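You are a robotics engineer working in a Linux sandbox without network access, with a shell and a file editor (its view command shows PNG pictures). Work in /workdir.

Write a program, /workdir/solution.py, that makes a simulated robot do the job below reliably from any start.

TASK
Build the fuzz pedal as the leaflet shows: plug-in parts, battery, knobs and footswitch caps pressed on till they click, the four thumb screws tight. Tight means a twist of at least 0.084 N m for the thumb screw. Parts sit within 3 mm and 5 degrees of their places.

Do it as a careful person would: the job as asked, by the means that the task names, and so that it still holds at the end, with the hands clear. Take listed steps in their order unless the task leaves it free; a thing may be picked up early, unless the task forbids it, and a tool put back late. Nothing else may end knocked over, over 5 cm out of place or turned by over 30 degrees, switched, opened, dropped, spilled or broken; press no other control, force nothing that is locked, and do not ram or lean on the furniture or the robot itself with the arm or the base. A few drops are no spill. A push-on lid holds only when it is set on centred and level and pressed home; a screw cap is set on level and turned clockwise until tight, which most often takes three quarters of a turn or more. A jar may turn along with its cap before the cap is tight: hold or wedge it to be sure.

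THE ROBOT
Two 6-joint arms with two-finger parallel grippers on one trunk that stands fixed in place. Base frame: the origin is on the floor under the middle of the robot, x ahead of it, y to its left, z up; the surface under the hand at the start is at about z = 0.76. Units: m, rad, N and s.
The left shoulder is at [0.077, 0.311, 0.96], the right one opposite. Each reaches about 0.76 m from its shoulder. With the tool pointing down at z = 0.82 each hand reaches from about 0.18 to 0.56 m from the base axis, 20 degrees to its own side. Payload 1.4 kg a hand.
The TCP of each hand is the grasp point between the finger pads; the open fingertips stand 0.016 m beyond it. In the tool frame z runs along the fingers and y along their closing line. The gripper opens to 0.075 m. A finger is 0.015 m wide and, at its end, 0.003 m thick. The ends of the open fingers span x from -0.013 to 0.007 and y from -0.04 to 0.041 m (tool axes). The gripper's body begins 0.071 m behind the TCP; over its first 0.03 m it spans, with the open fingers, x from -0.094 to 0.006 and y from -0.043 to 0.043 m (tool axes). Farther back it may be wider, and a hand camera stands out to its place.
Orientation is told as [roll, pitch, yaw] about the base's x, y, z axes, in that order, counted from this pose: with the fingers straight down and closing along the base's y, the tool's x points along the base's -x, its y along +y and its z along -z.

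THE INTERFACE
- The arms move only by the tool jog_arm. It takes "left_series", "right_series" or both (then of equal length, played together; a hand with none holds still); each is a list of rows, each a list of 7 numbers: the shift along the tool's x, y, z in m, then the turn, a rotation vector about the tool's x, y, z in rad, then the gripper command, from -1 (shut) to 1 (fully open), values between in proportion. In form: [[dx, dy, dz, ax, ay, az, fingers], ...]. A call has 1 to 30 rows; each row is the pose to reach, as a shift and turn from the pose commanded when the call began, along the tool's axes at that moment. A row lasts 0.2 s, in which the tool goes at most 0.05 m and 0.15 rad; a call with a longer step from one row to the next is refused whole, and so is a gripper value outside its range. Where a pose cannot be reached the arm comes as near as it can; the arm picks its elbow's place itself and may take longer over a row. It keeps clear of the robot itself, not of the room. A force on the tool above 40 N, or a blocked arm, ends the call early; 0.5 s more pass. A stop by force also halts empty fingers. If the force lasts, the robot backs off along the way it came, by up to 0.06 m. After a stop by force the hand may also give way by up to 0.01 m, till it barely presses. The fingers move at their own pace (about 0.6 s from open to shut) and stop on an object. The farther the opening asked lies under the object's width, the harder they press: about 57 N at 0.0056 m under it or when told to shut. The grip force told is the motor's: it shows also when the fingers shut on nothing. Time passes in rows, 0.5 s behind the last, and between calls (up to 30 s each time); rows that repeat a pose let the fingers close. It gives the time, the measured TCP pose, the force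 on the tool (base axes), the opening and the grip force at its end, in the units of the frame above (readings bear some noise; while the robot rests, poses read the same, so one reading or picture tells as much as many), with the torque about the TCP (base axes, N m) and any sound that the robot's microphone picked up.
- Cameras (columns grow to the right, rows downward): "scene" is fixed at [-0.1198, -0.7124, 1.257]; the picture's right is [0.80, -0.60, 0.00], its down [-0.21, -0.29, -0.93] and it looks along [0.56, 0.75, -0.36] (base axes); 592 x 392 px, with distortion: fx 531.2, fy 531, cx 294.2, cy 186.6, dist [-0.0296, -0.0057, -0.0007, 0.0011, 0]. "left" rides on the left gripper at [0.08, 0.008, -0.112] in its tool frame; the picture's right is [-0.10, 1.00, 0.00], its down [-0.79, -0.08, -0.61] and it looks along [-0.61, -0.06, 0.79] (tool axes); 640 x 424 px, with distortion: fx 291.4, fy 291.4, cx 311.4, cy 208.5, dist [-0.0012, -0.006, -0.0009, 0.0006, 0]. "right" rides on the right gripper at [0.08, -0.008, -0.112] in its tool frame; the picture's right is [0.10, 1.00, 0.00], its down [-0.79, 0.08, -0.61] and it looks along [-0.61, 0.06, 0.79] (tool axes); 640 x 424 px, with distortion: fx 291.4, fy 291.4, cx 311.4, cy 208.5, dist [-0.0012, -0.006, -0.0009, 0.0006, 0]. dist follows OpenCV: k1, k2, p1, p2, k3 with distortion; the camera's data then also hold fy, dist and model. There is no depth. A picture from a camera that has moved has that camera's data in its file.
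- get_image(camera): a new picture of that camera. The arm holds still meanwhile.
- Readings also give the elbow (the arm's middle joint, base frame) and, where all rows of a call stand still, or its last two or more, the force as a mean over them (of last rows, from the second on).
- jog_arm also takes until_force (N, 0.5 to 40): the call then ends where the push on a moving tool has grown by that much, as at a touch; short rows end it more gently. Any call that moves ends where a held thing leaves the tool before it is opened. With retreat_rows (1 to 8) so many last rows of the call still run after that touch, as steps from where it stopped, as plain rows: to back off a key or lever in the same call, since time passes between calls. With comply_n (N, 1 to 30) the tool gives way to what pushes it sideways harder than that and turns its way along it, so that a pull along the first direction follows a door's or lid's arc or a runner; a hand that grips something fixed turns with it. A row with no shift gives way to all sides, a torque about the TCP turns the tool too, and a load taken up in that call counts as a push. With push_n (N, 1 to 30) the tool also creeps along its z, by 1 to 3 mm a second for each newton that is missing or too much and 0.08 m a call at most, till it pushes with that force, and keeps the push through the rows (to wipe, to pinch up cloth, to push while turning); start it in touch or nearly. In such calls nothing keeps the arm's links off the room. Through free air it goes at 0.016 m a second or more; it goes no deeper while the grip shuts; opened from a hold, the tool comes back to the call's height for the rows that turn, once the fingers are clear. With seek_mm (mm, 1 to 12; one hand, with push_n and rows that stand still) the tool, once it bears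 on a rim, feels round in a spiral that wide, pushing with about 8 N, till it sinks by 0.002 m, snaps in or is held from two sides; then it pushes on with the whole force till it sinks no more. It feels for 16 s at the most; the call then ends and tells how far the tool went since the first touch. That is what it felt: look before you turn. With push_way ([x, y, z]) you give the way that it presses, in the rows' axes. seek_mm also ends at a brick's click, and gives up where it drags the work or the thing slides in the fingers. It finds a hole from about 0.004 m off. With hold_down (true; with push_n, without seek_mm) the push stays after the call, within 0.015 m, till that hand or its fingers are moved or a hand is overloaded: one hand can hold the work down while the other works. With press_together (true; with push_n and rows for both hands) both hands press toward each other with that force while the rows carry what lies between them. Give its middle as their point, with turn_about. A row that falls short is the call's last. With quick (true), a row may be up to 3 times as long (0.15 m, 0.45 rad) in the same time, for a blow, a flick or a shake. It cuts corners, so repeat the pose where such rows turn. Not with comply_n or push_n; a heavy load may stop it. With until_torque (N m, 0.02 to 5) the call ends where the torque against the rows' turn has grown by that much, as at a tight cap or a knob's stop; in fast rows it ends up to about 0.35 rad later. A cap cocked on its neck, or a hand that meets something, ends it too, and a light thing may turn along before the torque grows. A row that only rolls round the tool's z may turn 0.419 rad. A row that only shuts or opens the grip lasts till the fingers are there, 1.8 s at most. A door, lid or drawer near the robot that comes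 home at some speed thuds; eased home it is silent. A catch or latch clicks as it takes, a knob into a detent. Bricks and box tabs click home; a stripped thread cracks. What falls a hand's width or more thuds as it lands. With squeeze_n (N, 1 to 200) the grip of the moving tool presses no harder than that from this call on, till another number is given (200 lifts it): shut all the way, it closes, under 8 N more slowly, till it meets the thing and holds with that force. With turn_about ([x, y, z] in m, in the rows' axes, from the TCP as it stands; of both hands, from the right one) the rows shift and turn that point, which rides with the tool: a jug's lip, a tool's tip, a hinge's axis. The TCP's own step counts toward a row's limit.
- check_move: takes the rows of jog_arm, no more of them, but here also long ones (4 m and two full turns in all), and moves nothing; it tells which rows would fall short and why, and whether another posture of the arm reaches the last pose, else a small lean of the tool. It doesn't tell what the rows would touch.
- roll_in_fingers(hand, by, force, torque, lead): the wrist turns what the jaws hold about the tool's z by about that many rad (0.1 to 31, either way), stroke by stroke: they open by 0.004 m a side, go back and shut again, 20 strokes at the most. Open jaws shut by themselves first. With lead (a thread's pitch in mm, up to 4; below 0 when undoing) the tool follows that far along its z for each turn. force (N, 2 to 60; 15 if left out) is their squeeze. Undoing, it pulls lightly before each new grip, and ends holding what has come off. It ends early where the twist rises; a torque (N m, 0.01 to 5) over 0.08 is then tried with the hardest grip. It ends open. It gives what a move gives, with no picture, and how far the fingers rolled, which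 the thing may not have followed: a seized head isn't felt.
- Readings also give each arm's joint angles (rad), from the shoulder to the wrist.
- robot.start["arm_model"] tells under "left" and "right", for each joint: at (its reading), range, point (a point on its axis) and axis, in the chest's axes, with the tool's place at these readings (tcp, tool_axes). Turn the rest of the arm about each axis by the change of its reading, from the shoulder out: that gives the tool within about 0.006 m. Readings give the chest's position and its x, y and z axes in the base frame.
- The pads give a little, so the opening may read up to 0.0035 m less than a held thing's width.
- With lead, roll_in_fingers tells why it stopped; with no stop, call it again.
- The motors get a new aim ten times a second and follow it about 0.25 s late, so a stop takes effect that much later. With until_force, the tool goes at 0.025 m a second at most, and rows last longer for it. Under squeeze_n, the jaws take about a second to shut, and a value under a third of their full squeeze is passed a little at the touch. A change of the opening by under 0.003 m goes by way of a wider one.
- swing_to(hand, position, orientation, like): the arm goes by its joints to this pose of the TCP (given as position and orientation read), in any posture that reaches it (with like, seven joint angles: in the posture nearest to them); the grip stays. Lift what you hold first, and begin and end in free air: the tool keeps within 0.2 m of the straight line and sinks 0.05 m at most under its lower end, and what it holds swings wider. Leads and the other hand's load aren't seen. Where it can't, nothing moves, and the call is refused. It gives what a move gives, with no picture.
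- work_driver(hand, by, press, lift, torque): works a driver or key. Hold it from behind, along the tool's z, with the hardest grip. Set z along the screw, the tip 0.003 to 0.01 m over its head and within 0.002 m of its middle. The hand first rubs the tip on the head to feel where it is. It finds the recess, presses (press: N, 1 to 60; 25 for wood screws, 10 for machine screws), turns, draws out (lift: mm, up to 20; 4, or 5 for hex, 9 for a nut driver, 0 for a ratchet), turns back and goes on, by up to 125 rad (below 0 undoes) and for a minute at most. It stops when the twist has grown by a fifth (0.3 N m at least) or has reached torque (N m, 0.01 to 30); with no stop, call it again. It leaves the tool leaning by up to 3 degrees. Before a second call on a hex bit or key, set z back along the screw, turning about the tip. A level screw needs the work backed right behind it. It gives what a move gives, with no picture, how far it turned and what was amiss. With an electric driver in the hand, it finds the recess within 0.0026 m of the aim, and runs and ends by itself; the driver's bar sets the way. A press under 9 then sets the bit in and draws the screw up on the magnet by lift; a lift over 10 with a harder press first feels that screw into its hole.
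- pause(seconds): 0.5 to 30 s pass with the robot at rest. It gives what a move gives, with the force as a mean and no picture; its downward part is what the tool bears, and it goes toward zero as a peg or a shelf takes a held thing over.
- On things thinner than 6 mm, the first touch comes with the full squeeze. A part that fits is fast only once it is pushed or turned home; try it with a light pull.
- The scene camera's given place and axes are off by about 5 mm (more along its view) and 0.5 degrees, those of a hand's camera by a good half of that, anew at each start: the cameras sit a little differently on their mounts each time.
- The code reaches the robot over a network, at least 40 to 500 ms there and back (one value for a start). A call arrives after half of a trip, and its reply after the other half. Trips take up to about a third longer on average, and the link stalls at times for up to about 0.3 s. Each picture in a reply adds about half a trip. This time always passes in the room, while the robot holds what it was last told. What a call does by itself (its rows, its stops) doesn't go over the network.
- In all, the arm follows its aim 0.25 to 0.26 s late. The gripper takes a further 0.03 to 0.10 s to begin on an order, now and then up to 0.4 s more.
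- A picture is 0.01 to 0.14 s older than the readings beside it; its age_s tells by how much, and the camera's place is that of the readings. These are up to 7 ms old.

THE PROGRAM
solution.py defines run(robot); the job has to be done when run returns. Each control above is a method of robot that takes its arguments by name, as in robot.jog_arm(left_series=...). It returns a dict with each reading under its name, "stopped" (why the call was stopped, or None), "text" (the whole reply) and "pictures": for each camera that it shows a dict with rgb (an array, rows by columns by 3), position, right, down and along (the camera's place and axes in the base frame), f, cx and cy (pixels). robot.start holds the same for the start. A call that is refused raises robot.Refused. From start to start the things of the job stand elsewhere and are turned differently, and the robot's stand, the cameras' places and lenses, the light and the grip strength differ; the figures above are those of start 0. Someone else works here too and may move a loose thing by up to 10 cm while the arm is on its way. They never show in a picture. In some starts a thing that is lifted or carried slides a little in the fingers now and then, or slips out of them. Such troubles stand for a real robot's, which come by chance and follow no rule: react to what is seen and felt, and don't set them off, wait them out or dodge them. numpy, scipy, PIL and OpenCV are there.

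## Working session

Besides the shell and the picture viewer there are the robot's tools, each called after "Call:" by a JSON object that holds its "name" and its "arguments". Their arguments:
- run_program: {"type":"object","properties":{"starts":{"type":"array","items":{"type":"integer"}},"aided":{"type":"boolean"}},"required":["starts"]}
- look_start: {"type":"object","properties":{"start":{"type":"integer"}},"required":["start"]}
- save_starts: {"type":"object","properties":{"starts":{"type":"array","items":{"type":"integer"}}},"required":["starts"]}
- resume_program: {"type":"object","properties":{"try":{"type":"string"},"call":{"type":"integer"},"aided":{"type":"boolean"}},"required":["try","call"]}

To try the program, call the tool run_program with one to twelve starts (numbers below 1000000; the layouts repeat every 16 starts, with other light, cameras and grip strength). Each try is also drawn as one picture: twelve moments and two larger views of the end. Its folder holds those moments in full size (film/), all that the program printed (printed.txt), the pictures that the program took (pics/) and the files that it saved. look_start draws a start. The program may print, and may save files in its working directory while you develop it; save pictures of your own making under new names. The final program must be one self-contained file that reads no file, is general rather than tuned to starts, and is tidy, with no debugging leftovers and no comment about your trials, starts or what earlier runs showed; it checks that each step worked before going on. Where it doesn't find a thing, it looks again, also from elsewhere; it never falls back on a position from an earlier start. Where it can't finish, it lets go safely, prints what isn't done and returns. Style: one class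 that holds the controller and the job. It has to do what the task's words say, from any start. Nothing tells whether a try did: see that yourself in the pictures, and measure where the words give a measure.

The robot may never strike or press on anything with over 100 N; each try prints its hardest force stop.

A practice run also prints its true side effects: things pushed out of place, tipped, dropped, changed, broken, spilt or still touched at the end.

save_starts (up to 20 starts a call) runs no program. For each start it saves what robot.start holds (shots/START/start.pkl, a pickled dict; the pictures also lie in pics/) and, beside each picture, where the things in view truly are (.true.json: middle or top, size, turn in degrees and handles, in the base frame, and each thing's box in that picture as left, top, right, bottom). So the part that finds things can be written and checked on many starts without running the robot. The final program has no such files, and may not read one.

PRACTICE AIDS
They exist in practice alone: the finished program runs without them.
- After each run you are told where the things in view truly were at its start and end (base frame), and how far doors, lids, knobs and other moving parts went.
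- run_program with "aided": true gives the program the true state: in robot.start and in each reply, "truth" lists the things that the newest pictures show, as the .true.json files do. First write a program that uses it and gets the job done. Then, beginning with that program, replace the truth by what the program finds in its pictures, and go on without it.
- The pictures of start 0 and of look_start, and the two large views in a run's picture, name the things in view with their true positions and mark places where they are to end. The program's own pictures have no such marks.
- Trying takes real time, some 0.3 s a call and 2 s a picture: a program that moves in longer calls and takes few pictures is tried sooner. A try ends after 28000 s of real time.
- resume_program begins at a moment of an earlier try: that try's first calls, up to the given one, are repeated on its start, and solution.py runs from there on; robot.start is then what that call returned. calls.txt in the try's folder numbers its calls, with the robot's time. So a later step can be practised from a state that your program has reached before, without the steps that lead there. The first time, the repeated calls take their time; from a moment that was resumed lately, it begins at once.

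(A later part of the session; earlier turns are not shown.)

```bash
cd /workdir/dev; cat runner.py x14.py tr.py vis.py ed.py smoke.py; cd /workdir; for r in runs/02[3-6]_start*; do echo $r $(ls $r | grep -c '^ck') $(du -sm $r | cut -f1); done; df -h /workdir | tail -1
```

```text
"""dev harness: logs every call, saves overlays, checkpoints; solution.py = few lines that call main(robot, experiment)."""
import sys,os,pickle,time,traceback,shutil
os.environ.setdefault('OMP_NUM_THREADS','1'); os.environ.setdefault('OPENBLAS_NUM_THREADS','1')
sys.path.insert(0,'/workdir/dev')
from vis import *
cv2.setNumThreads(1)
class Logged:
    def __init__(s,robot,n0=0):
        s._r=robot; s.start=robot.start; s.Refused=robot.Refused; s.n=n0; s.f=open('calls.pkl','wb'); s.last=robot.start; s.truth={}
        pickle.dump(('start',{},pack(robot.start)),s.f); s.f.flush()
    def __getattr__(s,name):
        fn=getattr(s._r,name)
        def call(**kw):
            try: r=fn(**kw)
            except s.Refused as e:
                pickle.dump((name,kw,str(e)),s.f); s.f.flush(); s.n+=1; raise
            s.n+=1; pickle.dump((name,kw,pack(r)),s.f); s.f.flush()
            if 'clock' in r: s.last=r
            if r.get('truth'): s.truth=r['truth']['things'] if isinstance(r['truth'],dict) else r['truth']
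            return r
        return call
def pack(r):
    r=dict(r); r['pictures']={k:{**p,'rgb':cv2.imencode('.png',p['rgb'],[cv2.IMWRITE_PNG_COMPRESSION,1])[1]} for k,p in (r.get('pictures') or {}).items()}; return r
def unpack(r):
    if isinstance(r,str): return r
    r=dict(r); r['pictures']={k:{**p,'rgb':cv2.imdecode(p['rgb'],1)} for k,p in r['pictures'].items()}; return r
def read_calls(d):
    out=[]
    with open(d+'/calls.pkl','rb') as f:
        while True:
            try: out.append(pickle.load(f))
            except (EOFError,pickle.UnpicklingError): return out
class Done(BaseException): pass
class Replay:
    class Refused(Exception): pass
    def __init__(s,d):
        s.calls=read_calls(d); s.start=unpack(s.calls[0][2]); s.n=0; s.last=s.start
    def __getattr__(s,name):
        def call(**kw):
            s.n+=1
            if s.n>=len(s.calls): raise Done('end of log')
            nm,k,r=s.calls[s.n]
            if nm!=name: raise Done(f'diverged at {s.n}: {name} instead of {nm}')
            if isinstance(r,str): raise s.Refused(r)
            r=unpack(r)
            if 'clock' in r: s.last=r
            return r
        return call
def extra_text(r):
    import re
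    keep=[l for l in r['text'].split('\n') if not re.match(r'(clock|(left|right)_(position|orientation|ft_|width|gripper_f|joint|elbow)|chest|(left|right) joints allow|truth)',l)]
    return ' | '.join(keep)[:600]
def survey(b,h,hook=None):
    if not hasattr(b,'T'): b.T={n:b.add(n) for n in DECKS}
    T=b.T; s=1 if h is b.left else -1; n,n2=('board','parts tray') if s>0 else ('panel','panel tray')
    b.travel(h,frame((0.45,0.2*s,0.955),TOOL_DOWN)); b.look(h); first=b.views[-1]
    ok=b.find_outline(T[n],first,(0.58,0.2*s),(0.1,0.1),np.arange(0,360,7.5)*DEG)
    mid=T[n].pose[:3,3]-((0.055,0,0.012) if s>0 else (0.042,0,0.015))
    for (x,y),bear,dist in (((-0.03,0),0,0.22),((-0.05,0.045),-30,0.17),((0.04,0.045),-25,0.17),((0.05,0),0,0.18),((0.04,-0.045),35,0.17),((-0.05,-0.045),40,0.17),((-0.06,0),0,0.17)):
        b.travel(h,b.viewpoint(h,mid+(x,y,0),bear*DEG,dist)); b.look(h)
    ok2=b.find_outline(T[n2],first,mid[:2],(0.05,0.05),np.arange(-12,13,3)*DEG)
    if hook: hook(b,h)
    b.travel(h,b.viewpoint(h,np.array([0.57,-0.02,0.77]),0,0.22)); b.look(h)
    if T['enclosure'].pose is None: ok3=b.find_outline(T['enclosure'],b.views[-1],(0.55,-0.02),(0.1,0.08),np.arange(-12,13,4)*DEG)
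    else: ok3=b.measure(b.views[-1],T['enclosure']) or print('no lock')
    b.travel(h,b.viewpoint(h,T['enclosure'].pose[:3,3]+(0,0,0.01),40*s*DEG,0.18)); b.look(h)
    if not(ok and ok2 and ok3): print('SURVEY',h.side,ok,ok2,ok3)
def freeze(b,path,extra=None):
    """light snapshot: the pictures are taken from the run's calls.pkl again"""
    r=b.robot; b.robot=None; keep=[(v,v.rgb,v.fields,v.tints) for v in b.views]; shapes=b.shapes; own={k:b.__dict__.pop(k) for k in list(b.__dict__) if callable(b.__dict__[k])}
    for v in b.views:
        if hasattr(v,'n'): v.rgb=v.fields=None
        v.tints={}
    b.extra=extra; b.shapes=None
    try: pickle.dump(b,open(path,'wb'))
    finally:
        b.robot=r; b.shapes=shapes; b.extra=None; b.__dict__.update(own)
        for v,*k in keep: v.rgb,v.fields,v.tints=k
_look=PedalBuilder.look
def look(b,*a):
    n=getattr(b.robot,'n',None); r=_look(b,*a)
    if n is not None: b.views[-1].n=n+1
    return r
PedalBuilder.look=look
CALLS={}
def checkpoint(b,label=''):
    if isinstance(b.robot,Logged): freeze(b,f'ck{b.robot.n}.pkl'); print('CK',b.robot.n,label)
def thaw(path,robot=None,d=None):
    b=pickle.load(open(path,'rb')); b.shapes=make_shapes(); d=d or os.path.dirname(path)
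    for t in b.things: t.shape=b.shapes[t.name]; t.tilt=getattr(t,'tilt',0.0)
    for v in b.views:
        if v.rgb is None:
            if d not in CALLS: CALLS.clear(); CALLS[d]=read_calls(d)
            w=make_view(unpack(CALLS[d][v.n][2])['pictures'][v.hand.side]); v.rgb,v.fields=w.rgb,w.fields
    b.robot=robot; return b
def resume(robot,run,n):
    import glob
    return thaw(glob.glob(f'/workdir/runs/{run}*/ck{n}.pkl')[0],Logged(robot,n))
def rerun(exp,run,n0,run0,spy=None):
    """replays a resumed run with the same code"""
    import glob
    r=Replay(glob.glob(f'/workdir/runs/{run}*')[0]); b=thaw(glob.glob(f'/workdir/runs/{run0}*/ck{n0}.pkl')[0],r)
    if spy: spy(b)
    try: exp(b)
    except Done as e: print(e)
    return b
from tr import *
def a_wind(b,r,n,h,seat,start,end,opening,**k):
    if opening==0: say(b,' wind',seat.strokes,k['squeeze_n'],'T',h.twist,'w',round(h.width*1000,1),'grip',r['right_gripper_force'],'pedal yaw',round(yaw_of(b.pedal.pose)/DEG,1),'off',v3((h.pose[:3,3]-b.around_screw(h,seat,0)[:3,3])*1000),v3(h.force))
wrapm('wind',a_wind)
def b_ch(b,h): S.loc=h.held.local.copy()
def a_ch(b,r,n,h):
    s=step_between(S.loc,h.held.local)
    if h.held.name not in DECKS and np.linalg.norm(s[:3])>0.001: say(b,'  SLID',v3(s[:3]*1000),v3(s[3:]/DEG)); snap(b,'slid',[h.held],3)
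wrapm('check_hold',a_ch,b_ch)
wrapm('touch_off',lambda b,r,n,h,seat:say(b,' touched',v3(step_between(S.loc,h.held.local)[:3]*1000)))
def a_j(b,r,n,h,*a,**k):
    if k.get('squeeze_n')==7: say(b,'  soft',round(h.width*1000,1),r[h.side+'_gripper_force'],v3(h.force))
wrapm('jog',a_j)
wrapm('proposals',lambda b,r,n,t,*a:say(b,'props',t.name,' | '.join(f'{f.merit:.0f} v{f.vote:.2f} {v3(f.spot[:2]*1000)} t{tilt_of(f.pose)/DEG:.0f}' for f in r[:4])))
def b_inspect(b,h,t): S.near={id(o):o.pose.copy() for o in h.parts if o.pose is not None and o is not t}
def a_inspect(b,r,n,h,t):
    for o in h.parts:
        if id(o) in S.near and not o.fitted:
            s=step_between(S.near[id(o)],o.pose)
            if np.linalg.norm(s[:3])>0.002: say(b,'  neighbour',o.name,v3(s[:3]*1000),v3(s[3:]/DEG))
wrapm('inspect',a_inspect,b_inspect)
prog.FREE_STROKES=11
def run(robot):
    b=PedalBuilder(Logged(robot))
    try: b.build()
    finally:
        print(*OUT,sep=', '); LOG[0].flush()
        print(*[l.strip() for l in open('log.txt') if re.search('Setback|Not done|is built|crack|thud',l)][:10],sep=' | ')
"""tracing wrappers (dev only)"""
from runner import *
import re
P=PedalBuilder
def N(b): return getattr(b.robot,'n',0)
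LOG=[None]
def say(b,*a):
    if LOG[0] is None: LOG[0]=open('log.txt','w') if isinstance(b.robot,Logged) else sys.stdout
    print(f'{N(b):4d}',*a,file=LOG[0],flush=True)
def checkpoint(b,label=''):
    if isinstance(b.robot,Logged): freeze(b,f'ck{b.robot.n}.pkl'); say(b,'CK',label)
prog.print=lambda *a: (print(*a,file=LOG[0] or sys.stdout,flush=True))
def v3(x): return '['+' '.join(f'{c:.1f}' for c in x)+']'
def mi(b,seat,t):
    if getattr(seat,'place',None) is None or t is None or t.pose is None: return ''
    e=b.miss(seat,t); return v3(e[:3]*1000)+v3(e[3:]/DEG)
def fs(v,t):
    f=v.fits.get(id(t)); return f'{t.name} s{f.support:.2f} n{f.count} u{getattr(f,"surprise",0):.1f}' if f else t.name+' unseen'
def snap(b,tag,things,scale=2.5,pad=40):
    if isinstance(b.robot,Logged):
        try: cv2.imwrite(f'p{N(b):04d}{tag}.jpg',overlay(b,b.views[-1],things,scale=scale,box='auto',pad=pad))
        except Exception as e: print('snap',e)
def wrapm(name,after=None,before=None):
    f=getattr(P,name,None)
    if f is None: return
    def g(b,*a,**k):
        n=N(b)
        if before: before(b,*a,**k)
        r=f(b,*a,**k)
        if after: after(b,r,n,*a,**k)
        return r
    g.__name__=name; setattr(P,name,g)
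S=Record(seat=None,detail=False,fits=None)
def a_cand(b,r,n,t,views,*a):
    if isinstance(b.robot,Logged) and (not r or r[0].merit<17): freeze(b,f'ca{N(b)}_{t.name}.pkl',(t,views,a))
    S.fits=r; say(b,'cand',t.name,' | '.join(f'{f.merit:.0f} s{f.support:.2f} c{f.tinted:.2f} {v3(f.pose[:3,3]*1000)} t{tilt_of(f.pose)/DEG:.0f}' for f in r[:1]),[round(f.merit) for f in r[1:4]])
wrapm('candidates',a_cand)
def a_plan(b,g,n,h,t,*a,**k):
    T=t.pose@g.tool; P2=g.place@g.tool; say(b,'plan',t.name,'direct' if g.direct else 'REST '+ps(g.place),'contact',v3(g.contact*1000),'w',round(g.width*1000,1),'lean',round(np.arccos(min(1,-T[2,2]))/DEG),round(np.arccos(min(1,-P2[2,2]))/DEG),'room',round(g.room*1000))
wrapm('plan',a_plan,lambda b,h,t,*a:(setattr(b,'planned',(t,a)),freeze(b,f'pl{N(b)}.pkl')) if isinstance(b.robot,Logged) and tilt_of(t.pose)>0.2 else 0)
def a_grip(b,r,n,h,t,g): say(b,'gripped',round(h.width*1000,1),'pre:',fs(b.views[-1],t),'calls',N(b)-n)
wrapm('grip',a_grip)
def a_lift(b,r,n,h,*a): say(b,'lifted',round(h.width*1000,1),fs(b.views[-1],h.held),v3(h.held.local[:3,3]*1000)); snap(b,'lift',[h.held],3)
wrapm('lift',a_lift)
def a_aim(b,r,n,h): v=b.views[-1]; seat=S.seat; say(b,' aim',r,fs(v,seat.base),fs(v,h.held) if h.held.name in DECKS else '',mi(b,seat,h.held)); snap(b,'aim',[h.held,seat.base],2)
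wrapm('aim',a_aim)
wrapm('line_up',lambda b,r,n,h,seat,rise,*a:say(b,' lined',N(b)-n,mi(b,seat,h.held)))
def b_enter(b,h,seat): S.seat=seat; S.detail=True
wrapm('enter',lambda b,r,n,h,seat:say(b,'ENTERED',seat.name),b_enter)
def sound(r): return ' '.join(l for l in r['text'].split('\n') if not re.match(r'(clock|(left|right)(_| joints)|chest|truth)',l))[:200]
def a_glide(b,r,n,h,*a,**k):
    if S.detail and h.held is not None and k.get('learning')==0 and a[0][2,3]<h.pose[2,3]+0.002: say(b,'  down',mi(b,S.seat,h.held),v3(h.force))
wrapm('glide',a_glide)
wrapm('push',lambda b,r,n,h,p,f:say(b,'  push',round(np.linalg.norm(f[-1])),mi(b,S.seat,h.held) if h.held else v3(h.pose[:3,3]*1000),v3(h.force)))
def a_jog(b,r,n,h,*a,**k):
    if sound(r) or r['stopped']: say(b,'  !!',r['stopped'],sound(r))
wrapm('jog',a_jog)
def b_let(b,*a): S.detail=False
wrapm('let_go',None,b_let)
def a_tour(b,r,n,h,tools,*ts):
    for t in ts:
        if r: say(b,'tour',' ; '.join(fs(v,t) for v in r),mi(b,S.seat,t) if S.seat is not None and S.seat.thing is t else ps(t.pose)); snap(b,'tour',[t],3)
wrapm('tour',a_tour)
wrapm('sits',lambda b,r,n,h,seat,hh:(say(b,'sits',r,mi(b,seat,seat.thing),' ; '.join(fs(v,seat.thing) for v in b.views[-2:])),snap(b,'sits',[seat.thing],2)))
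wrapm('read_pointer',lambda b,r,n,t,*a:say(b,'pointer',r,round(yaw_of(t.pose)/DEG,1)))
wrapm('find_outline',lambda b,r,n,t,*a:say(b,'outline',t.name,r,ps(t.pose) if r else ''))
wrapm('press_home',lambda b,r,n,*a:say(b,'PRESS_HOME',r))
wrapm('inspect',lambda b,r,n,h,t:snap(b,'insp',[t] if r else [],3) if r else say(b,'NOT THERE'))

def b_insist(b,step,h,*a):
    S.t0=N(b); S.detail=False; say(b,'=====',step.__name__,h.side,a[0].name if a else '',f'cpu {time.process_time():.0f}')
OUT=[]
def a_insist(b,r,n,step,h,*a):
    OUT.append(f"{a[0].name[:4] if a and step.__name__!='tighten' else step.__name__[:5]} {N(b)-n}{'' if r else ' FAILED'}")
    if isinstance(b.robot,Logged): freeze(b,f'ck{b.robot.n}.pkl')
wrapm('insist',a_insist,b_insist)
wrapm('recover',None,lambda b,h:say(b,'RECOVER',h.held.name if h.held else None,round(h.width*1000,1)))
def truth(b,name,near):
    T=[t for t in (b.robot.truth or []) if name in t['name']] if isinstance(b.robot,Logged) else []
    T=sorted(T,key=lambda t:np.linalg.norm(np.array(t['centre'])-near))
    return f"{T[0]['centre']} yaw {T[0]['yaw']} tilt {T[0]['tilt']}" if T and np.linalg.norm(np.array(T[0]['centre'])-near)<0.04 else '-'
import sys,pickle,time
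sys.path.insert(0,'/workdir/dev')
import build
if 'prog' not in sys.modules: build.load()
from prog import *
import prog
np.set_printoptions(linewidth=200,suppress=True,precision=2)
def overlay(b,v,things=None,scale=2,box=None,gam=0.8,extra=(),pad=12):
    things=b.others() if things is None else things
    ms=[seen_marks(v,t.shape,t.pose,b.blockers(v,t,t.pose[:3,3])) for t in things if t.pose is not None]
    ms+=[seen_marks(v,s,p,[]) for s,p in extra]
    if isinstance(box,str):
        px=np.vstack([m.pixels for m in ms]); box=np.r_[np.maximum(px.min(0)-pad,0),np.minimum(px.max(0)+pad,v.size)].astype(int) if len(px) else None
    if box is None: box=(0,0,*v.size)
    ms.append(seen_marks(v,v.gripper,v.pose@v.tool,[]))
    x0,y0,x1,y1=[int(max(0,c)) for c in box]
    im=(255*(np.clip(v.rgb[y0:y1,x0:x1,::-1],0,255)/255)**gam).astype(np.uint8); im=cv2.resize(im,None,fx=scale,fy=scale,interpolation=cv2.INTER_CUBIC)
    for m in ms:
      for p,n in zip(m.pixels,m.normals):
        c=(p-(x0,y0)+0.5)*scale-0.5; t=n[::-1]*[1,-1]*(1.5 if scale>1.5 else 0.5)
        cv2.line(im,tuple(((c-t)*16).astype(int)),tuple(((c+t)*16).astype(int)),(0,255,255),1,cv2.LINE_AA,4)
    return im[::-1,::-1].copy()
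def tile(ims,cols,out='/workdir/v/a.png'):
    rows=[]
    for i in range(0,len(ims),cols):
        r=ims[i:i+cols];H=max(x.shape[0] for x in r); rows.append(np.hstack([np.pad(x,((0,H-x.shape[0]),(0,2),(0,0))) for x in r]))
    W=max(r.shape[1] for r in rows); cv2.imwrite(out,np.vstack([np.pad(r,((0,2),(0,W-r.shape[1]),(0,0))) for r in rows]))
def ps(T): return f'{T[:3,3]*1000} yaw {yaw_of(T)/DEG:.1f} tilt {tilt_of(T)/DEG:.1f}'
def scatter(x,y,c=None,title='',size=(380,300)):
    im=np.full((size[1],size[0],3),255,np.uint8); x=np.array(x,float);y=np.array(y,float); c=np.zeros(len(x)) if c is None else np.array(c,float)
    X=(x-x.min())/(np.ptp(x)+1e-9)*(size[0]-20)+10; Y=size[1]-12-(y-y.min())/(np.ptp(y)+1e-9)*(size[1]-36); cc=(c-c.min())/(np.ptp(c)+1e-9)
    if y.min()<0<y.max(): y0=int(size[1]-12+y.min()/np.ptp(y)*(size[1]-36)); cv2.line(im,(0,y0),(size[0],y0),(200,200,200))
    for a,b_,k in zip(X,Y,cc): cv2.circle(im,(int(a),int(b_)),2,(255*(1-k),0,255*k),-1)
    cv2.putText(im,f'{title} x {x.min():.3g}..{x.max():.3g} y {y.min():.3g}..{y.max():.3g}',(2,12),0,0.42,(0,0,0),1,cv2.LINE_AA); return im
def sub(p,*pairs):
    p=p if '/' in p else '/workdir/src/'+p+'.py'; s=open(p).read()
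    for a,b in zip(pairs[::2],pairs[1::2]):
        assert s.count(a)==1,(s.count(a),a); s=s.replace(a,b)
    open(p,'w').write(s)
def cut(p,start,end,new):
    p=p if '/' in p else '/workdir/src/'+p+'.py'; s=open(p).read()
    assert s.count(start)==1,(s.count(start),start); i=s.index(start); j=s.index(end,i+1) if end else len(s)
    open(p,'w').write(s[:i]+new+s[j:])
"""runs the job's control flow on a kinematic fake robot with perception stubbed out"""
import sys,faulthandler; faulthandler.dump_traceback_later(280,exit=True)
from tr import *
import importlib
if len(sys.argv)>2: importlib.import_module(sys.argv[2])
P.screw=lambda *a:0
class Fake:
    class Refused(Exception): pass
    def __init__(s,b):
        s.b=b; s.n=0; s.r={'stopped':None,'text':'','clock':0}; s.cmd={h.side:h.command for h in b.hands}; s.w={h.side:h.width for h in b.hands}; s.expect=0; s.turns=0; s.fill()
    def fill(s):
        for h in s.b.hands:
            j=joints_for(h.arm,s.cmd[h.side]); j=np.clip(h.joints,j-h.lead[1],j-h.lead[0]); T=tool_pose(h.arm,j+np.sign(j-h.joints)*JOINT_PLAY); k=h.side
            s.r.update({k+'_position':T[:3,3],k+'_orientation':Rotation.from_matrix(T[:3,:3]@TOOL_DOWN).as_euler('xyz'),k+'_width':s.w[k],k+'_ft_force':[0,0,0],k+'_ft_torque':[0,0,0.2*(s.turns%8>4)],k+'_joint angles':[0]*7,k+'_gripper_force':0})
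        s.n+=1; return dict(s.r)
    def jog_arm(s,**kw):
        for k in s.cmd:
            rows=kw.get(k+'_series')
            if rows:
                R=np.array(rows); assert len(R)<=30
                d=np.diff(np.vstack([np.zeros(7),R]),axis=0); assert np.linalg.norm(d[:,:3],axis=1).max()<=0.05
                s.cmd[k]=s.cmd[k]@frame(R[-1,:3],turn(R[-1,3:6])); s.w[k]=(R[-1,6]+1)/2*WIDEST or s.expect-0.001
                s.turns+=kw.get('squeeze_n',200)<200
        return s.fill()
    def swing_to(s,**k): return s.fill()
    pause=swing_to
side=sys.argv[1]
b=thaw('/workdir/runs/019_start3/ck79.pkl' if side=='left' else '/workdir/runs/019_start2/ck227.pkl'); b.pedal=b.enclosure; b.robot=F=Fake(b); b.left.upset=b.right.upset=False
class Fits(dict):
    def get(s,k,d=None): return Record(taken=True,support=1,count=1)
b.views[-1].fits=Fits()
for v in b.views: v.fits=Fits()
P.look=P.measure=P.read_pointer=lambda *a:True; prog.match=lambda *a:Record(support=1,merit=0)
def insp(b,h,t):
    if abs(t.pose[2,3]-0.758)<0.009 or t.pose[0,3]>0.47:
        fall=b.ground(apply(t.pose,[t.shape.middle]),t)[0]-apply(t.pose,t.shape.skin)[:,2].min(); b.put(t,b.table,nudged(t.pose,np.r_[0,0,fall-0.0008,0.04,0.03,0.05]),doubt(1,1,1,1)); b.level(t); say(b,'level',ps(t.pose))
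    return True
P.inspect=insp
if side=='right':
    e,p=b.enclosure,b.right.plate; E,Q=e.pose,p.pose; e.parent=b.table; b.put(e,b.table,E,doubt(1,1,1,1)); b.put(p,b.table,Q,doubt(1,1,1,1))
P.find_pedal=P.survey=lambda *a:None
g0=P.grip
def grip(b,h,t,g): F.expect=g.width; g0(b,h,t,g)
P.grip=grip
p0=P.push
def push(b,h,p,f): b.clicked|=bool(np.linalg.norm(f[-1])>12); return p0(b,h,p,f*0)
P.push=push
steps=b.steps()
if side=='right':
    b.left.plate.fitted=True; b.inner[0].thing=b.left.plate; b.right.plate.fitted=False
b.inner[0].thing=b.left.plate; b.inner[0].place=b.inner[0].places[0]
steps=steps[3:10] if side=='left' else steps[10:]
for s in steps:
    if s[0].startswith('tighten'): F.expect=0.0126
    b.insist(*s[1:])
for h in b.hands: b.insist(b.park,h)
print(OUT)
runs/023_start19 0 6
runs/024_start1 20 176
runs/024_start10 11 109
runs/024_start11 20 164
runs/024_start13 11 154
runs/024_start14 11 109
runs/024_start15 11 81
runs/024_start2 20 172
runs/024_start3 11 86
runs/024_start4 20 166
runs/024_start6 20 170
runs/024_start8 20 176
runs/024_start9 11 85
runs/025_start32 14 126
runs/025_start35 18 385
runs/025_start37 27 213
runs/025_start38 27 210
runs/025_start39 9 620
runs/025_start41 27 260
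runs/025_start42 27 275
runs/025_start43 27 225
runs/025_start44 17 404
runs/025_start45 27 319
runs/025_start46 10 395
runs/025_start47 27 218
runs/026_start48 27 212
runs/026_start49 27 243
runs/026_start50 7 99
runs/026_start51 12 133
runs/026_start52 27 231
runs/026_start55 27 369
runs/026_start56 27 219
runs/026_start57 27 225
runs/026_start58 27 215
runs/026_start60 12 115
runs/026_start61 27 197
runs/026_start62 27 244
/dev/vda        252G   21G   61G  26% /
```

```bash
cd /workdir/dev; time python3 s1.py 2>&1 | head -120
```

```text
026_start60
    hand True 0.88 n106 u1.1  [-0. -0.  0. -0. -0.  0.]
    hand True 0.80 n106 u0.6  [-0.05 -0.87 -0.5   0.11 -3.06 -0.01]
    panel True 0.40 n209 u4.3 [ 587.35 -208.64  774.07] yaw -1.4 tilt 0.1 [ 0.24 -0.    0.18 -0.88 -3.09  1.69]
    hand True 0.88 n106 u0.2  [ 0.24 -0.01  0.18 -0.88 -3.08  1.69]
    panel True 0.51 n158 u5.6 [ 579.64 -207.71  780.74] yaw 0.1 tilt 0.5 [ 0.27  0.    0.03 -0.76 -3.22  0.08]
    hand True 0.87 n106 u0.2  [ 0.27  0.    0.03 -0.76 -3.22  0.08]
    panel False 0.23 n311 u5.0 [ 579.65 -207.7   780.74] yaw 0.1 tilt 0.5 [ 0.27  0.    0.03 -0.76 -3.22  0.08]
    hand True 0.85 n106 u0.3  [ 0.27  0.    0.03 -0.77 -3.21  0.1 ]
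    panel False 0.23 n338 u2.1 [ 579.67 -207.71  780.74] yaw 0.1 tilt 0.5 [ 0.27  0.    0.03 -0.77 -3.21  0.1 ]
    hand True 0.77 n106 u0.5  [ 0.27 -0.    0.03 -0.77 -3.2   0.09]
    panel False 0.24 n294 u3.3 [ 579.72 -207.73  780.74] yaw 0.1 tilt 0.5 [ 0.27 -0.    0.03 -0.77 -3.2   0.09]
    hand True 0.82 n106 u0.8  [ 0.27 -0.01  0.03 -0.79 -3.19  0.12]
    panel False - [ 579.79 -207.75  780.76] yaw 0.1 tilt 0.5 [ 0.27 -0.01  0.03 -0.79 -3.19  0.12]
    hand True 0.80 n106 u0.4  [ 0.27 -0.01  0.03 -0.79 -3.18  0.13]
    panel True 0.60 n125 u9.1 [ 591.59 -204.6   776.6 ] yaw 0.6 tilt 1.1 [ 0.24  0.01  0.17 -0.98 -3.24 -0.33]
026_start51
    hand True 0.83 n106 u1.1  [-0. -0. -0.  0.  0.  0.]
    hand True 0.79 n106 u0.8  [0.   0.2  0.37 3.2  0.1  0.  ]
    panel False 0.37 n165 u1.9 [ 588.93 -206.9   788.57] yaw 0.7 tilt 0.0 [0.   0.2  0.37 3.2  0.1  0.  ]
    hand True 0.84 n106 u0.8  [ 0.    0.19  0.37  3.19  0.15 -0.  ]
    panel True 0.56 n102 u3.5 [ 586.54 -208.12  788.02] yaw -3.3 tilt 0.1 [-0.18 -0.04  0.8   3.07 -0.14  3.61]
    hand True 0.84 n106 u0.6  [-0.18 -0.04  0.81  3.05 -0.11  3.64]
    panel True 0.71 n296 u3.9 [ 581.42 -217.74  796.33] yaw -8.3 tilt 0.0 [ 0.3  -0.5   0.39  3.58  0.24  8.8 ]
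    hand True 0.89 n106 u0.4  [ 0.3  -0.5   0.39  3.58  0.26  8.83]
    panel True 0.72 n314 u5.1 [ 588.65 -216.76  795.34] yaw -7.5 tilt 0.1 [ 0.37 -0.41  0.62  3.33  0.19  8.24]
    hand True 0.86 n106 u0.8  [ 0.37 -0.41  0.62  3.33  0.18  8.25]
    panel True 0.59 n298 u6.2 [ 593.14 -218.17  794.21] yaw -6.7 tilt 0.5 [ 0.42 -0.54  0.87  3.16  0.02  7.44]
    hand True 0.80 n106 u1.2  [ 0.42 -0.54  0.88  3.18  0.02  7.4 ]
    panel True 0.63 n57 u2.6 [ 593.46 -221.31  799.06] yaw -8.4 tilt 0.7 [ 0.28 -0.43 -0.09  4.35  0.26  8.94]
    hand True 0.77 n106 u0.8  [ 0.28 -0.43 -0.09  4.34  0.27  8.97]
    panel True 0.58 n49 u4.1 [ 593.31 -221.67  798.86] yaw -8.2 tilt 0.7 [ 0.12 -0.72 -0.39  4.27  0.47  8.81]
real	0m15.646s
user	0m13.096s
sys	0m2.457s
```

```bash
cd /workdir/dev; cat > s4.py <<'EOF'
"""collects the surveys of the traced runs: state before, and the readings and pictures of the first eight looks"""
from runner import *
import glob,re
out=[]
for d in sorted(glob.glob('/workdir/runs/02[4-6]_start*')):
    log=open(d+'/log.txt').read().split('\n'); calls=None
    for l in log:
        m=re.match(r'\s*(\d+) ===== survey (left|right)',l)
        if m:
            calls=calls or read_calls(d); n=int(m[1]); seq=[]; k=n+1; pics=0
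            while pics<8 and k<len(calls):
                seq.append(calls[k]); pics+=calls[k][0]=='get_image'; k+=1
            pickle.dump((d,n,m[2],calls[0],seq),open(f'/workdir/sv/{os.path.basename(d)}_{m[2]}.pkl','wb')); out.append((d[-12:],n,m[2]))
print(len(out))
EOF
mkdir -p ../sv; time python3 s4.py; du -sm ../sv; ls ../sv | tr '\n' ' '
```

```text
63
248	../sv
024_start10_left.pkl 024_start11_left.pkl 024_start11_right.pkl 024_start13_left.pkl 024_start14_left.pkl 024_start15_left.pkl 024_start1_left.pkl 024_start1_right.pkl 024_start2_left.pkl 024_start2_right.pkl 024_start3_left.pkl 024_start4_left.pkl 024_start4_right.pkl 024_start6_left.pkl 024_start6_right.pkl 024_start8_left.pkl 024_start8_right.pkl 024_start9_left.pkl 025_start32_left.pkl 025_start32_right.pkl 025_start35_left.pkl 025_start35_right.pkl 025_start37_left.pkl 025_start37_right.pkl 025_start38_left.pkl 025_start38_right.pkl 025_start39_left.pkl 025_start41_left.pkl 025_start41_right.pkl 025_start42_left.pkl 025_start42_right.pkl 025_start43_left.pkl 025_start43_right.pkl 025_start44_left.pkl 025_start44_right.pkl 025_start45_left.pkl 025_start45_right.pkl 025_start46_left.pkl 025_start47_left.pkl 025_start47_right.pkl 026_start48_left.pkl 026_start48_right.pkl 026_start49_left.pkl 026_start49_right.pkl 026_start50_left.pkl 026_start51_left.pkl 026_start51_right.pkl 026_start52_left.pkl 026_start52_right.pkl 026_start55_left.pkl 026_start55_right.pkl 026_start56_left.pkl 026_start56_right.pkl 026_start57_left.pkl 026_start57_right.pkl 026_start58_left.pkl 026_start58_right.pkl 026_start60_left.pkl 026_start60_right.pkl 026_start61_left.pkl 026_start61_right.pkl 026_start62_left.pkl 026_start62_right.pkl 
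real	0m44.384s
user	0m3.482s
sys	0m35.137s
```

```bash
cd /workdir/dev; cat > s5.py <<'EOF'
"""replays the surveys' first eight looks with the present code"""
from runner import *
import glob,re
P=PedalBuilder
class Seq:
    class Refused(Exception): pass
    def __init__(s,start,seq): s.start=unpack(start[2]); s.seq=seq; s.k=0
    def get_image(s,camera):
        if s.k>=len(s.seq): raise Done()
        s.k+=1; return unpack(s.seq[s.k-1][2])
def travel(b,h,goal,opening=None):
    r=b.robot
    while r.k<len(r.seq) and r.seq[r.k][0]!='get_image':
        if not isinstance(r.seq[r.k][2],str):
            rep=r.seq[r.k][2]
            for x in b.hands: x.trail=x.joints
            b.note(rep)
        r.k+=1
P.travel=travel
L=[]
m0=P.measure
def m(b,v,t):
    v.fits.pop(id(t),None); r=m0(b,v,t); f=v.fits.get(id(t))
    if t.name in('panel','board') and not t.fitted: L.append(f"{'+' if r else '-'}{f.support*100:.0f}/{f.count}/{f.surprise:.0f}" if f else '.')
    return r
P.measure=m
f0=P.find_outline
def fo(b,t,*a):
    r=f0(b,t,*a); L.append(f'[{t.name[-5:]} {int(r)}'+(f' z{t.pose[2,3]*1000:.0f}]' if r else ']')); return r
P.find_outline=fo
def load(path):
    d,n,side,start,seq=pickle.load(open(path,'rb')); r=Seq(start,seq)
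    b=PedalBuilder(r) if n==0 else thaw(f'{d}/ck{n}.pkl',r)
    if n:
        for v in b.views: pass
        for h in b.hands: h.upset=False
    return b,getattr(b,side)
def go(path):
    b,h=load(path); L.clear(); t0=time.time()
    try:
        b.find_plate(h); b.scan_tray(h,h.plate.pose[:2,3]-(0.05,0))
    except (Done,Setback) as e: L.append('DONE')
    print(os.path.basename(path)[:-4].ljust(18),*L,'' if h.plate.pose is None else f'z{h.plate.pose[2,3]*1000:.0f} y{yaw_of(h.plate.pose)/DEG:.0f}',np.round(b.estimate[h.slot][:6]/DEG,1),f'{time.time()-t0:.0f}s',flush=True)
    return b,h
if __name__=='__main__':
    for p in sorted(sum([glob.glob(f'/workdir/sv/{a}.pkl') for a in sys.argv[1:]],[])): go(p)
EOF
(python3 s5.py '*right' > /tmp/r0.txt 2>&1 &  python3 s5.py '*left' > /tmp/l0.txt 2>&1; wait); cat /tmp/r0.txt /tmp/l0.txt
```

```text
024_start11_right  [panel 1 z795] +63/136/3 +73/91/2 +70/306/1 +67/322/1 +58/303/2 +67/54/1 +68/56/0 [ tray 1 z786] z801 y1 [-0.  -1.5  0.2 -0.4 -1.2  3.1] 6s
024_start1_right   [panel 1 z792] +63/177/5 +76/98/1 +69/306/3 +61/332/2 +61/287/2 +59/87/2 +70/75/1 [ tray 1 z783] z797 y-0 [ 0.  -1.   0.3 -0.7  1.  -0.5] 7s
024_start2_right   [panel 1 z791] +63/206/3 +68/119/2 +70/310/2 +66/330/2 +57/295/2 +63/70/2 +71/59/2 [ tray 1 z785] z800 y-1 [-0.  -1.   0.2  1.4  1.6  1.1] 8s
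024_start4_right   [panel 1 z793] +65/214/3 +68/127/2 +65/317/2 +63/333/3 +60/322/2 +58/108/1 +67/78/1 [ tray 1 z786] z801 y-1 [ 0.  -1.2  0.1  0.9  1.3 -1.5] 7s
024_start6_right   [panel 1 z792] +62/232/1 +69/141/4 +69/305/2 +67/333/4 +61/312/2 +68/93/3 +63/105/4 [ tray 1 z786] z801 y-0 [ 0.2 -0.6 -0.3  2.   1.2  3.4] 8s
024_start8_right   [panel 1 z791] +67/193/3 +70/119/3 +70/304/1 +67/318/3 +58/314/3 +66/86/4 +68/103/2 [ tray 1 z787] z802 y-1 [ 0.1 -0.2 -1.1  4.7  1.   4.4] 8s
025_start32_right  [panel 1 z796] +64/193/3 +69/102/1 +69/311/1 +63/334/2 +61/281/3 +57/96/2 +64/72/1 [ tray 1 z783] z798 y-3 [-0.  -0.7 -0.3 -2.2  0.4 -0.9] 6s
025_start35_right  [panel 1 z760] -36/186/4 +51/139/4 +44/313/2 -29/339/4 -34/321/12 -37/144/5 -35/120/1 [ tray 0] z754 y-177 [ 0.5  1.   1.6  7.2 -3.6 -2.4] 7s
025_start37_right  [panel 1 z794] +68/155/3 +71/102/3 +69/304/2 +68/318/2 +59/300/2 +71/59/2 +70/58/2 [ tray 1 z784] z799 y1 [ 0.1 -1.2  0.5  0.   0.1  2.8] 7s
025_start38_right  [panel 1 z794] +59/232/1 +68/139/3 +70/304/2 +64/330/2 +58/310/3 +65/89/3 +58/106/4 [ tray 1 z786] z801 y-0 [ 0.  -0.9  0.   1.6  1.3  3.4] 6s
025_start41_right  [panel 1 z792] +65/212/3 +73/113/1 +72/308/3 +65/332/2 +64/294/2 +59/105/2 +70/94/1 [ tray 1 z784] z798 y-1 [-0.  -1.2  0.3 -0.9  1.9 -0.8] 6s
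025_start42_right  [panel 1 z795] +69/138/3 +67/113/1 +67/304/2 +60/328/3 +61/277/2 +62/72/1 +65/68/2 [ tray 1 z780] z795 y2 [ 0.  -0.4 -0.8 -3.2  1.7 -1.3] 6s
025_start43_right  [panel 1 z794] +67/133/3 +77/66/2 +70/302/1 +66/317/1 +56/283/2 . +75/48/1 [ tray 1 z787] z802 y1 [-0.  -1.4 -0.2 -0.  -1.2  3.1] 6s
025_start44_right  [panel 1 z784] +63/155/10 +71/98/3 +63/293/8 +64/312/6 +59/315/6 . +72/50/1 [ tray 0] z796 y3 [-0.1 -0.6 -1.7 -0.9 -1.5 -0.7] 9s
025_start45_right  [panel 1 z791] +58/151/3 +72/86/2 +72/309/3 +65/324/2 +60/286/3 +64/61/2 +67/62/1 [ tray 1 z782] z797 y0 [ 0.3 -1.   0.6  0.1  0.5  2.3] 8s
025_start47_right  [panel 1 z791] +62/180/4 +69/126/2 +69/311/2 +61/332/2 +61/297/2 +58/118/2 +69/83/1 [ tray 1 z783] z798 y0 [-0.1 -1.   0.4  0.1 -0.8 -2. ] 7s
026_start48_right  [panel 1 z795] +60/160/4 +74/113/1 +72/312/4 +66/332/3 +68/281/2 +59/95/2 +63/150/3 [ tray 1 z784] z798 y-3 [-0.  -0.6 -0.6 -1.7  0.3 -1.2] 6s
026_start49_right  [panel 1 z790] +62/164/4 +72/96/1 +68/305/2 +64/320/3 +57/301/3 +66/61/1 +67/59/1 [ tray 1 z782] z797 y-0 [ 0.  -0.7  0.  -0.9  1.2 -0.4] 6s
026_start51_right  [panel 1 z789] -37/165/2 +56/102/3 +71/296/4 +72/314/5 +59/298/6 +63/57/3 +58/49/4 [ tray 0] z799 y-8 [ 0.1 -0.7 -0.4  4.3  0.5  8.8] 7s
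026_start52_right  [panel 1 z793] +61/258/2 +68/148/3 +66/307/2 +59/333/2 +57/327/2 +59/123/3 +63/134/3 [ tray 1 z783] z798 y-1 [ 0.  -0.7  0.1  0.5  1.3 -1.6] 6s
026_start55_right  [panel 1 z792] +67/186/5 +69/120/2 +68/303/4 +69/328/2 +65/311/3 +78/86/3 +59/161/4 [ tray 1 z785] z799 y1 [-0.1 -1.6  1.  -0.2 -2.4  2.7] 7s
026_start56_right  [panel 1 z791] +58/155/2 +72/93/3 +70/302/1 +62/321/3 +59/291/3 +65/57/3 +71/56/2 [ tray 1 z785] z801 y-1 [ 0.1 -0.3 -1.   4.4  1.1  4.4] 6s
026_start57_right  [panel 1 z793] +62/181/3 +72/98/1 +67/307/2 +62/335/1 +59/285/2 +55/90/2 +65/76/2 [ tray 1 z783] z797 y-1 [-0.  -0.8 -0.  -1.1  1.9 -0.7] 5s
026_start58_right  [panel 1 z794] +66/166/4 +74/99/1 +70/300/2 +64/322/2 +63/293/2 +69/58/1 +70/68/1 [ tray 1 z781] z795 y1 [ 0.1 -0.6 -0.7 -3.2  1.7 -1.2] 5s
026_start60_right  [panel 1 z778] +40/209/4 +52/158/6 -23/311/4 -22/339/2 -40/329/16 . +40/144/3 [ tray 0] z780 y-3 [ 0.1  0.4 -0.3 -0.9 -2.9  2.9] 6s
026_start61_right  [panel 1 z791] +67/259/2 +75/142/4 +74/312/4 +70/330/3 +65/310/4 +75/106/3 +68/107/3 [ tray 1 z784] z799 y0 [ 0.3 -0.8  0.1  1.   0.2  2.3] 6s
026_start62_right  [panel 1 z785] +47/242/3 +66/181/5 +53/318/3 +53/339/4 +47/329/4 +73/105/5 +71/147/2 [ tray 0] z776 y-1 [-0.2  1.2 -0.  -0.7  1.5 -2.2] 7s
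024_start10_left   [board 1 z790] +52/273/3 +63/92/3 +48/484/1 +47/444/1 +47/310/3 +56/123/1 +58/128/1 [ tray 1 z785] z796 y0 [-0.1 -1.1 -0.  -2.3 -1.3 -1. ] 6s
024_start11_left   [board 1 z792] +51/396/1 +47/192/2 +62/433/1 +53/460/2 +55/335/3 +55/315/1 +48/248/3 [ tray 1 z786] z797 y178 [ 0.1 -0.8 -0.1  2.   1.3  2.9] 7s
024_start13_left   [board 1 z791] +66/262/1 +66/95/1 +58/477/2 +60/458/1 +52/312/2 +67/114/1 +70/115/2 [ tray 1 z785] z796 y-0 [-0.  -1.   0.3  0.5  0.9 -1.2] 6s
024_start14_left   [board 1 z794] +49/346/3 +54/134/1 +50/464/2 +46/501/2 +50/389/3 +59/161/2 +52/89/0 [ tray 1 z786] z797 y0 [ 0.  -0.5 -2.2 -4.3 -0.7  0.4] 8s
024_start15_left   [board 1 z791] +64/348/1 +67/133/1 +59/462/1 +58/484/1 +55/331/3 +64/182/2 +70/159/2 [ tray 1 z786] z797 y1 [-0.  -1.4  0.3 -0.4 -3.7  1.7] 7s
024_start1_left    [board 1 z791] +59/421/2 +69/196/2 +57/453/1 +58/503/1 +47/370/2 +68/220/1 +69/224/1 [ tray 1 z787] z798 y1 [ 0.1 -1.1  0.1 -1.  -1.7  1.6] 6s
024_start2_left    [board 1 z791] +51/291/2 +60/121/2 +51/483/2 +49/440/2 +39/297/2 +55/109/1 +54/108/1 [ tray 1 z786] z797 y0 [ 0.1 -0.9 -0.9 -2.5  0.7 -2.6] 6s
024_start3_left    [board 1 z793] +65/338/1 +66/125/1 +58/449/1 +57/499/1 +52/340/2 +65/190/1 +68/182/2 [ tray 1 z786] z798 y0 [ 0.1 -1.3 -0.1 -0.9 -0.9  2.5] 5s
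024_start4_left    [board 1 z789] +66/340/2 +68/186/2 +61/447/1 +61/484/3 +54/329/2 +69/233/3 +72/190/2 [ tray 1 z786] z798 y-2 [ 0.1 -0.5 -0.4  3.2  0.2  0.4] 7s
024_start6_left    [board 1 z787] +58/335/2 +60/201/1 +54/494/2 +57/454/1 +48/309/2 +65/180/2 +64/169/2 [ tray 1 z785] z796 y-0 [-0.1 -0.7 -0.   2.5 -0.9 -4.8] 6s
024_start8_left    [board 1 z789] +53/392/2 +58/249/1 +55/475/2 +53/490/2 +51/337/2 +61/258/2 +58/221/1 [ tray 1 z786] z797 y0 [ 0.1 -0.7 -0.1  2.4 -0.3  1.7] 8s
024_start9_left    [board 1 z792] +61/368/1 +63/215/2 +57/482/2 +56/484/0 +53/325/3 +68/236/1 +70/187/1 [ tray 1 z786] z798 y0 [ 0.1 -1.1 -0.  -1.2 -1.4 -2.6] 7s
025_start32_left   [board 1 z790] +51/383/2 +57/203/2 +50/477/1 +50/492/1 +46/368/2 +55/257/2 +57/215/1 [ tray 1 z785] z795 y1 [-0.  -0.9 -0.2 -0.8 -2.4  2.8] 6s
025_start35_left   [board 1 z793] +63/365/2 +67/160/1 +57/461/1 +58/499/1 +53/347/2 +68/250/2 +68/225/1 [ tray 1 z786] z798 y0 [ 0.1 -1.1 -0.2 -0.9 -0.8  2.6] 6s
025_start37_left   [board 1 z790] +63/347/2 +67/160/1 +59/449/1 +60/501/1 +53/351/2 +67/217/2 +68/221/1 [ tray 1 z786] z797 y1 [ 0.1 -1.   0.4  1.6 -1.6  3. ] 6s
025_start38_left   [board 1 z789] +60/358/2 +61/269/2 +57/480/2 +56/464/1 +52/325/2 +65/281/2 +65/206/2 [ tray 1 z785] z797 y0 [-0.1 -0.9  0.   2.6 -0.9 -4.9] 6s
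025_start39_left   [board 1 z791] +64/300/1 +71/153/1 +58/481/2 +60/453/1 +53/313/2 +69/188/1 +70/158/1 [ tray 1 z785] z797 y0 [ 0.  -0.9 -0.1  0.  -0.7 -2.2] 7s
025_start41_left   [board 1 z789] +55/391/2 +62/252/2 +52/494/2 +49/483/1 +53/321/2 +64/274/1 +62/227/2 [ tray 1 z785] z795 y0 [ 0.  -1.1  0.3 -1.2 -1.1 -2.3] 7s
025_start42_left   [board 1 z792] +62/341/2 +69/158/1 +57/476/2 +57/482/1 +53/328/2 +69/157/2 +70/146/1 [ tray 1 z786] z797 y0 [ 0.1 -1.1 -0.4 -2.3 -1.4 -1.1] 7s
025_start43_left   [board 1 z792] +51/364/2 +51/211/1 +60/452/1 +53/457/2 +53/323/2 +54/355/2 +53/240/2 [ tray 1 z785] z797 y178 [ 0.1 -1.2  0.5  1.3  1.1  2.7] 6s
025_start44_left   [board 1 z794] +62/339/1 +66/186/1 +56/488/2 +54/483/1 +53/321/3 +65/197/2 +64/162/1 [ tray 1 z786] z798 y1 [ 0.1 -1.  -0.5 -2.2 -1.2 -2.2] 6s
025_start45_left   [board 1 z789] +62/322/1 +69/149/1 +56/490/2 +56/463/1 +52/321/2 +68/172/2 +69/182/2 [ tray 1 z784] z795 y0 [ 0.  -1.   0.4  0.4  0.9 -1.4] 6s
025_start46_left   [board 1 z796] +61/348/2 +67/123/2 +56/471/2 +54/480/2 +53/355/2 +70/121/2 +68/93/2 [ tray 1 z787] z798 y0 [ 0.  -0.1 -2.8 -3.9 -0.9  0.4] 5s
025_start47_left   [board 1 z789] +53/300/2 +57/105/1 +52/472/2 +48/482/2 +42/337/2 +52/122/1 +55/92/1 [ tray 1 z786] z797 y1 [ 0.  -1.1  0.1 -0.4 -3.7  1.6] 7s
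026_start48_left   [board 1 z790] +58/360/2 +57/128/1 +53/450/1 +54/501/2 +50/354/1 +66/208/1 +66/173/1 [ tray 1 z786] z796 y1 [ 0.1 -0.9 -0.4 -0.5 -2.1  3. ] 6s
026_start49_left   [board 1 z793] +64/329/1 +67/126/1 +59/462/1 +57/483/1 +52/335/2 +63/190/2 +68/187/1 [ tray 1 z786] z798 y0 [ 0.1 -1.2  0.1 -1.2 -1.8  1.6] 6s
026_start50_left   [board 1 z789] +58/256/3 +61/91/0 +49/481/2 +47/461/1 +44/317/2 +60/72/1 +61/49/1 [ tray 1 z786] z796 y0 [-0.  -0.8 -0.8 -2.4  0.7 -2.6] 6s
026_start51_left   [board 1 z794] +62/358/1 +67/159/1 +57/449/1 +57/499/1 +51/353/2 +65/241/2 +67/201/1 [ tray 1 z786] z798 y0 [ 0.  -1.1 -0.1 -0.9 -0.9  2.5] 5s
026_start52_left   [board 1 z787] +53/368/2 +61/236/2 +56/465/1 +60/482/3 +54/329/3 +59/245/3 +59/192/1 [ tray 1 z786] z797 y-3 [-0.  -0.  -0.5  3.5  0.4  0.6] 5s
026_start55_left   [board 1 z788] +51/314/2 +62/118/1 +52/479/2 +53/460/2 +48/310/1 +58/139/2 +59/137/2 [ tray 1 z785] z796 y0 [-0.1 -0.8 -0.3  0.1 -0.8 -2.4] 5s
026_start56_left   [board 1 z789] +64/319/2 +63/148/1 +55/453/2 +56/488/1 +55/341/2 +65/199/2 +68/175/2 [ tray 1 z786] z797 y0 [ 0.1 -0.9  0.2  2.2 -0.1  1.7] 7s
026_start57_left   [board 1 z789] +59/327/3 +56/206/2 +52/483/2 +50/475/1 +49/313/2 +66/196/1 +61/151/1 [ tray 1 z784] z795 y0 [-0.  -1.2  0.2 -1.3 -1.2 -2.5] 6s
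026_start58_left   [board 1 z794] +68/266/2 +67/100/1 +58/473/2 +57/454/1 +54/311/2 +64/123/1 +68/104/2 [ tray 1 z786] z797 y0 [ 0.1 -1.2 -0.3 -2.5 -1.4 -1.1] 6s
026_start60_left   [board 1 z794] +67/273/1 +65/126/1 +59/481/2 +59/458/1 +56/311/1 +68/124/2 +66/124/1 [ tray 1 z786] z798 y0 [ 0.1 -1.1 -0.6 -2.2 -1.  -1.9] 6s
026_start61_left   [board 1 z789] +58/350/2 +67/126/2 +53/489/2 +57/463/1 +51/319/2 +68/190/2 +72/168/1 [ tray 1 z784] z795 y-0 [ 0.  -1.2  0.5  0.5  0.9 -1.3] 6s
026_start62_left   [board 1 z795] +54/372/3 +63/169/2 +52/486/2 +52/482/4 +50/366/4 +61/230/2 +63/132/2 [ tray 1 z786] z796 y0 [ 0.1 -0.1 -2.6 -4.  -0.9  0.4] 5s
```

```bash
cd /workdir/dev; cat > s6.py <<'EOF'
from s5 import *
ims=[]
for n in sys.argv[2:]:
    b,h=load(f'/workdir/sv/{n}_right.pkl'); L.clear(); b.find_plate(h); print(n,L,ps(h.plate.pose))
    ims.append(overlay(b,b.views[-1],[h.plate],2.2,'auto',pad=25))
tile(ims,3,f'/workdir/v/{sys.argv[1]}.png')
EOF
python3 s6.py n2 025_start35 025_start44 026_start51 026_start60 026_start62 026_start61
```

```text
025_start35 ['[panel 1 z760]'] [ 563.05 -202.44  759.65] yaw 178.7 tilt 0.1
025_start44 ['[panel 1 z784]'] [ 591.31 -208.83  784.32] yaw 1.5 tilt 0.0
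026_start51 ['[panel 1 z789]'] [ 588.81 -207.    788.58] yaw 0.6 tilt 0.0
026_start60 ['[panel 1 z778]'] [ 585.9  -205.28  778.01] yaw 0.5 tilt 0.0
026_start62 ['[panel 1 z785]'] [ 578.72 -230.21  785.  ] yaw -4.2 tilt 0.0
026_start61 ['[panel 1 z791]'] [ 597.12 -208.03  791.12] yaw 1.5 tilt 0.0
```

View /workdir/v/n2.png

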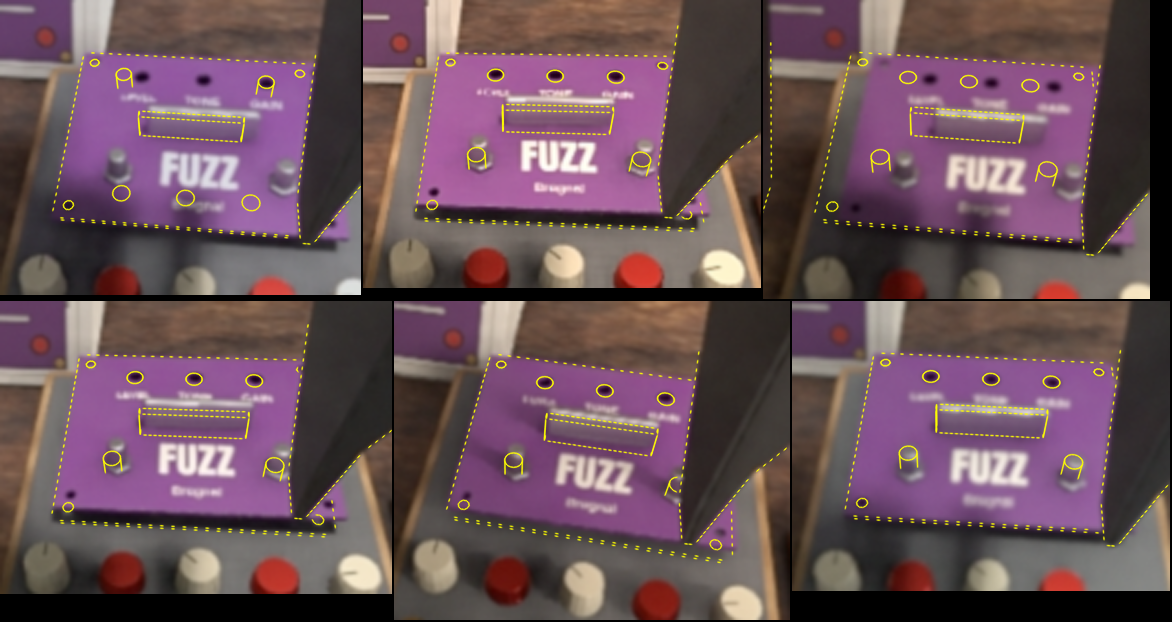

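```bash
cd /workdir/dev; cat > s7.py <<'EOF'
from s5 import *
ims=[]
for n in sys.argv[2:]:
    b,h=load(f'/workdir/sv/{n}.pkl'); L.clear(); b.find_plate(h); v=b.views[-1]
    t=tint(v,h.plate.shape.colours[0]); c=project(v,h.plate.pose[:3,3]).astype(int); 
    x0,y0=np.maximum(c-(130,90),0); ims.append(cv2.resize(np.dstack([t*255]*3).astype(np.uint8)[y0:y0+180,x0:x0+260][::-1,::-1],None,fx=1.5,fy=1.5))
tile(ims,3,f'/workdir/v/{sys.argv[1]}.png')
EOF
python3 s7.py n3 025_start35_right 025_start44_right 026_start51_right 026_start60_right 026_start62_right 026_start61_right 026_start50_left 025_start47_left 024_start14_left
```

```text
(no output)
```

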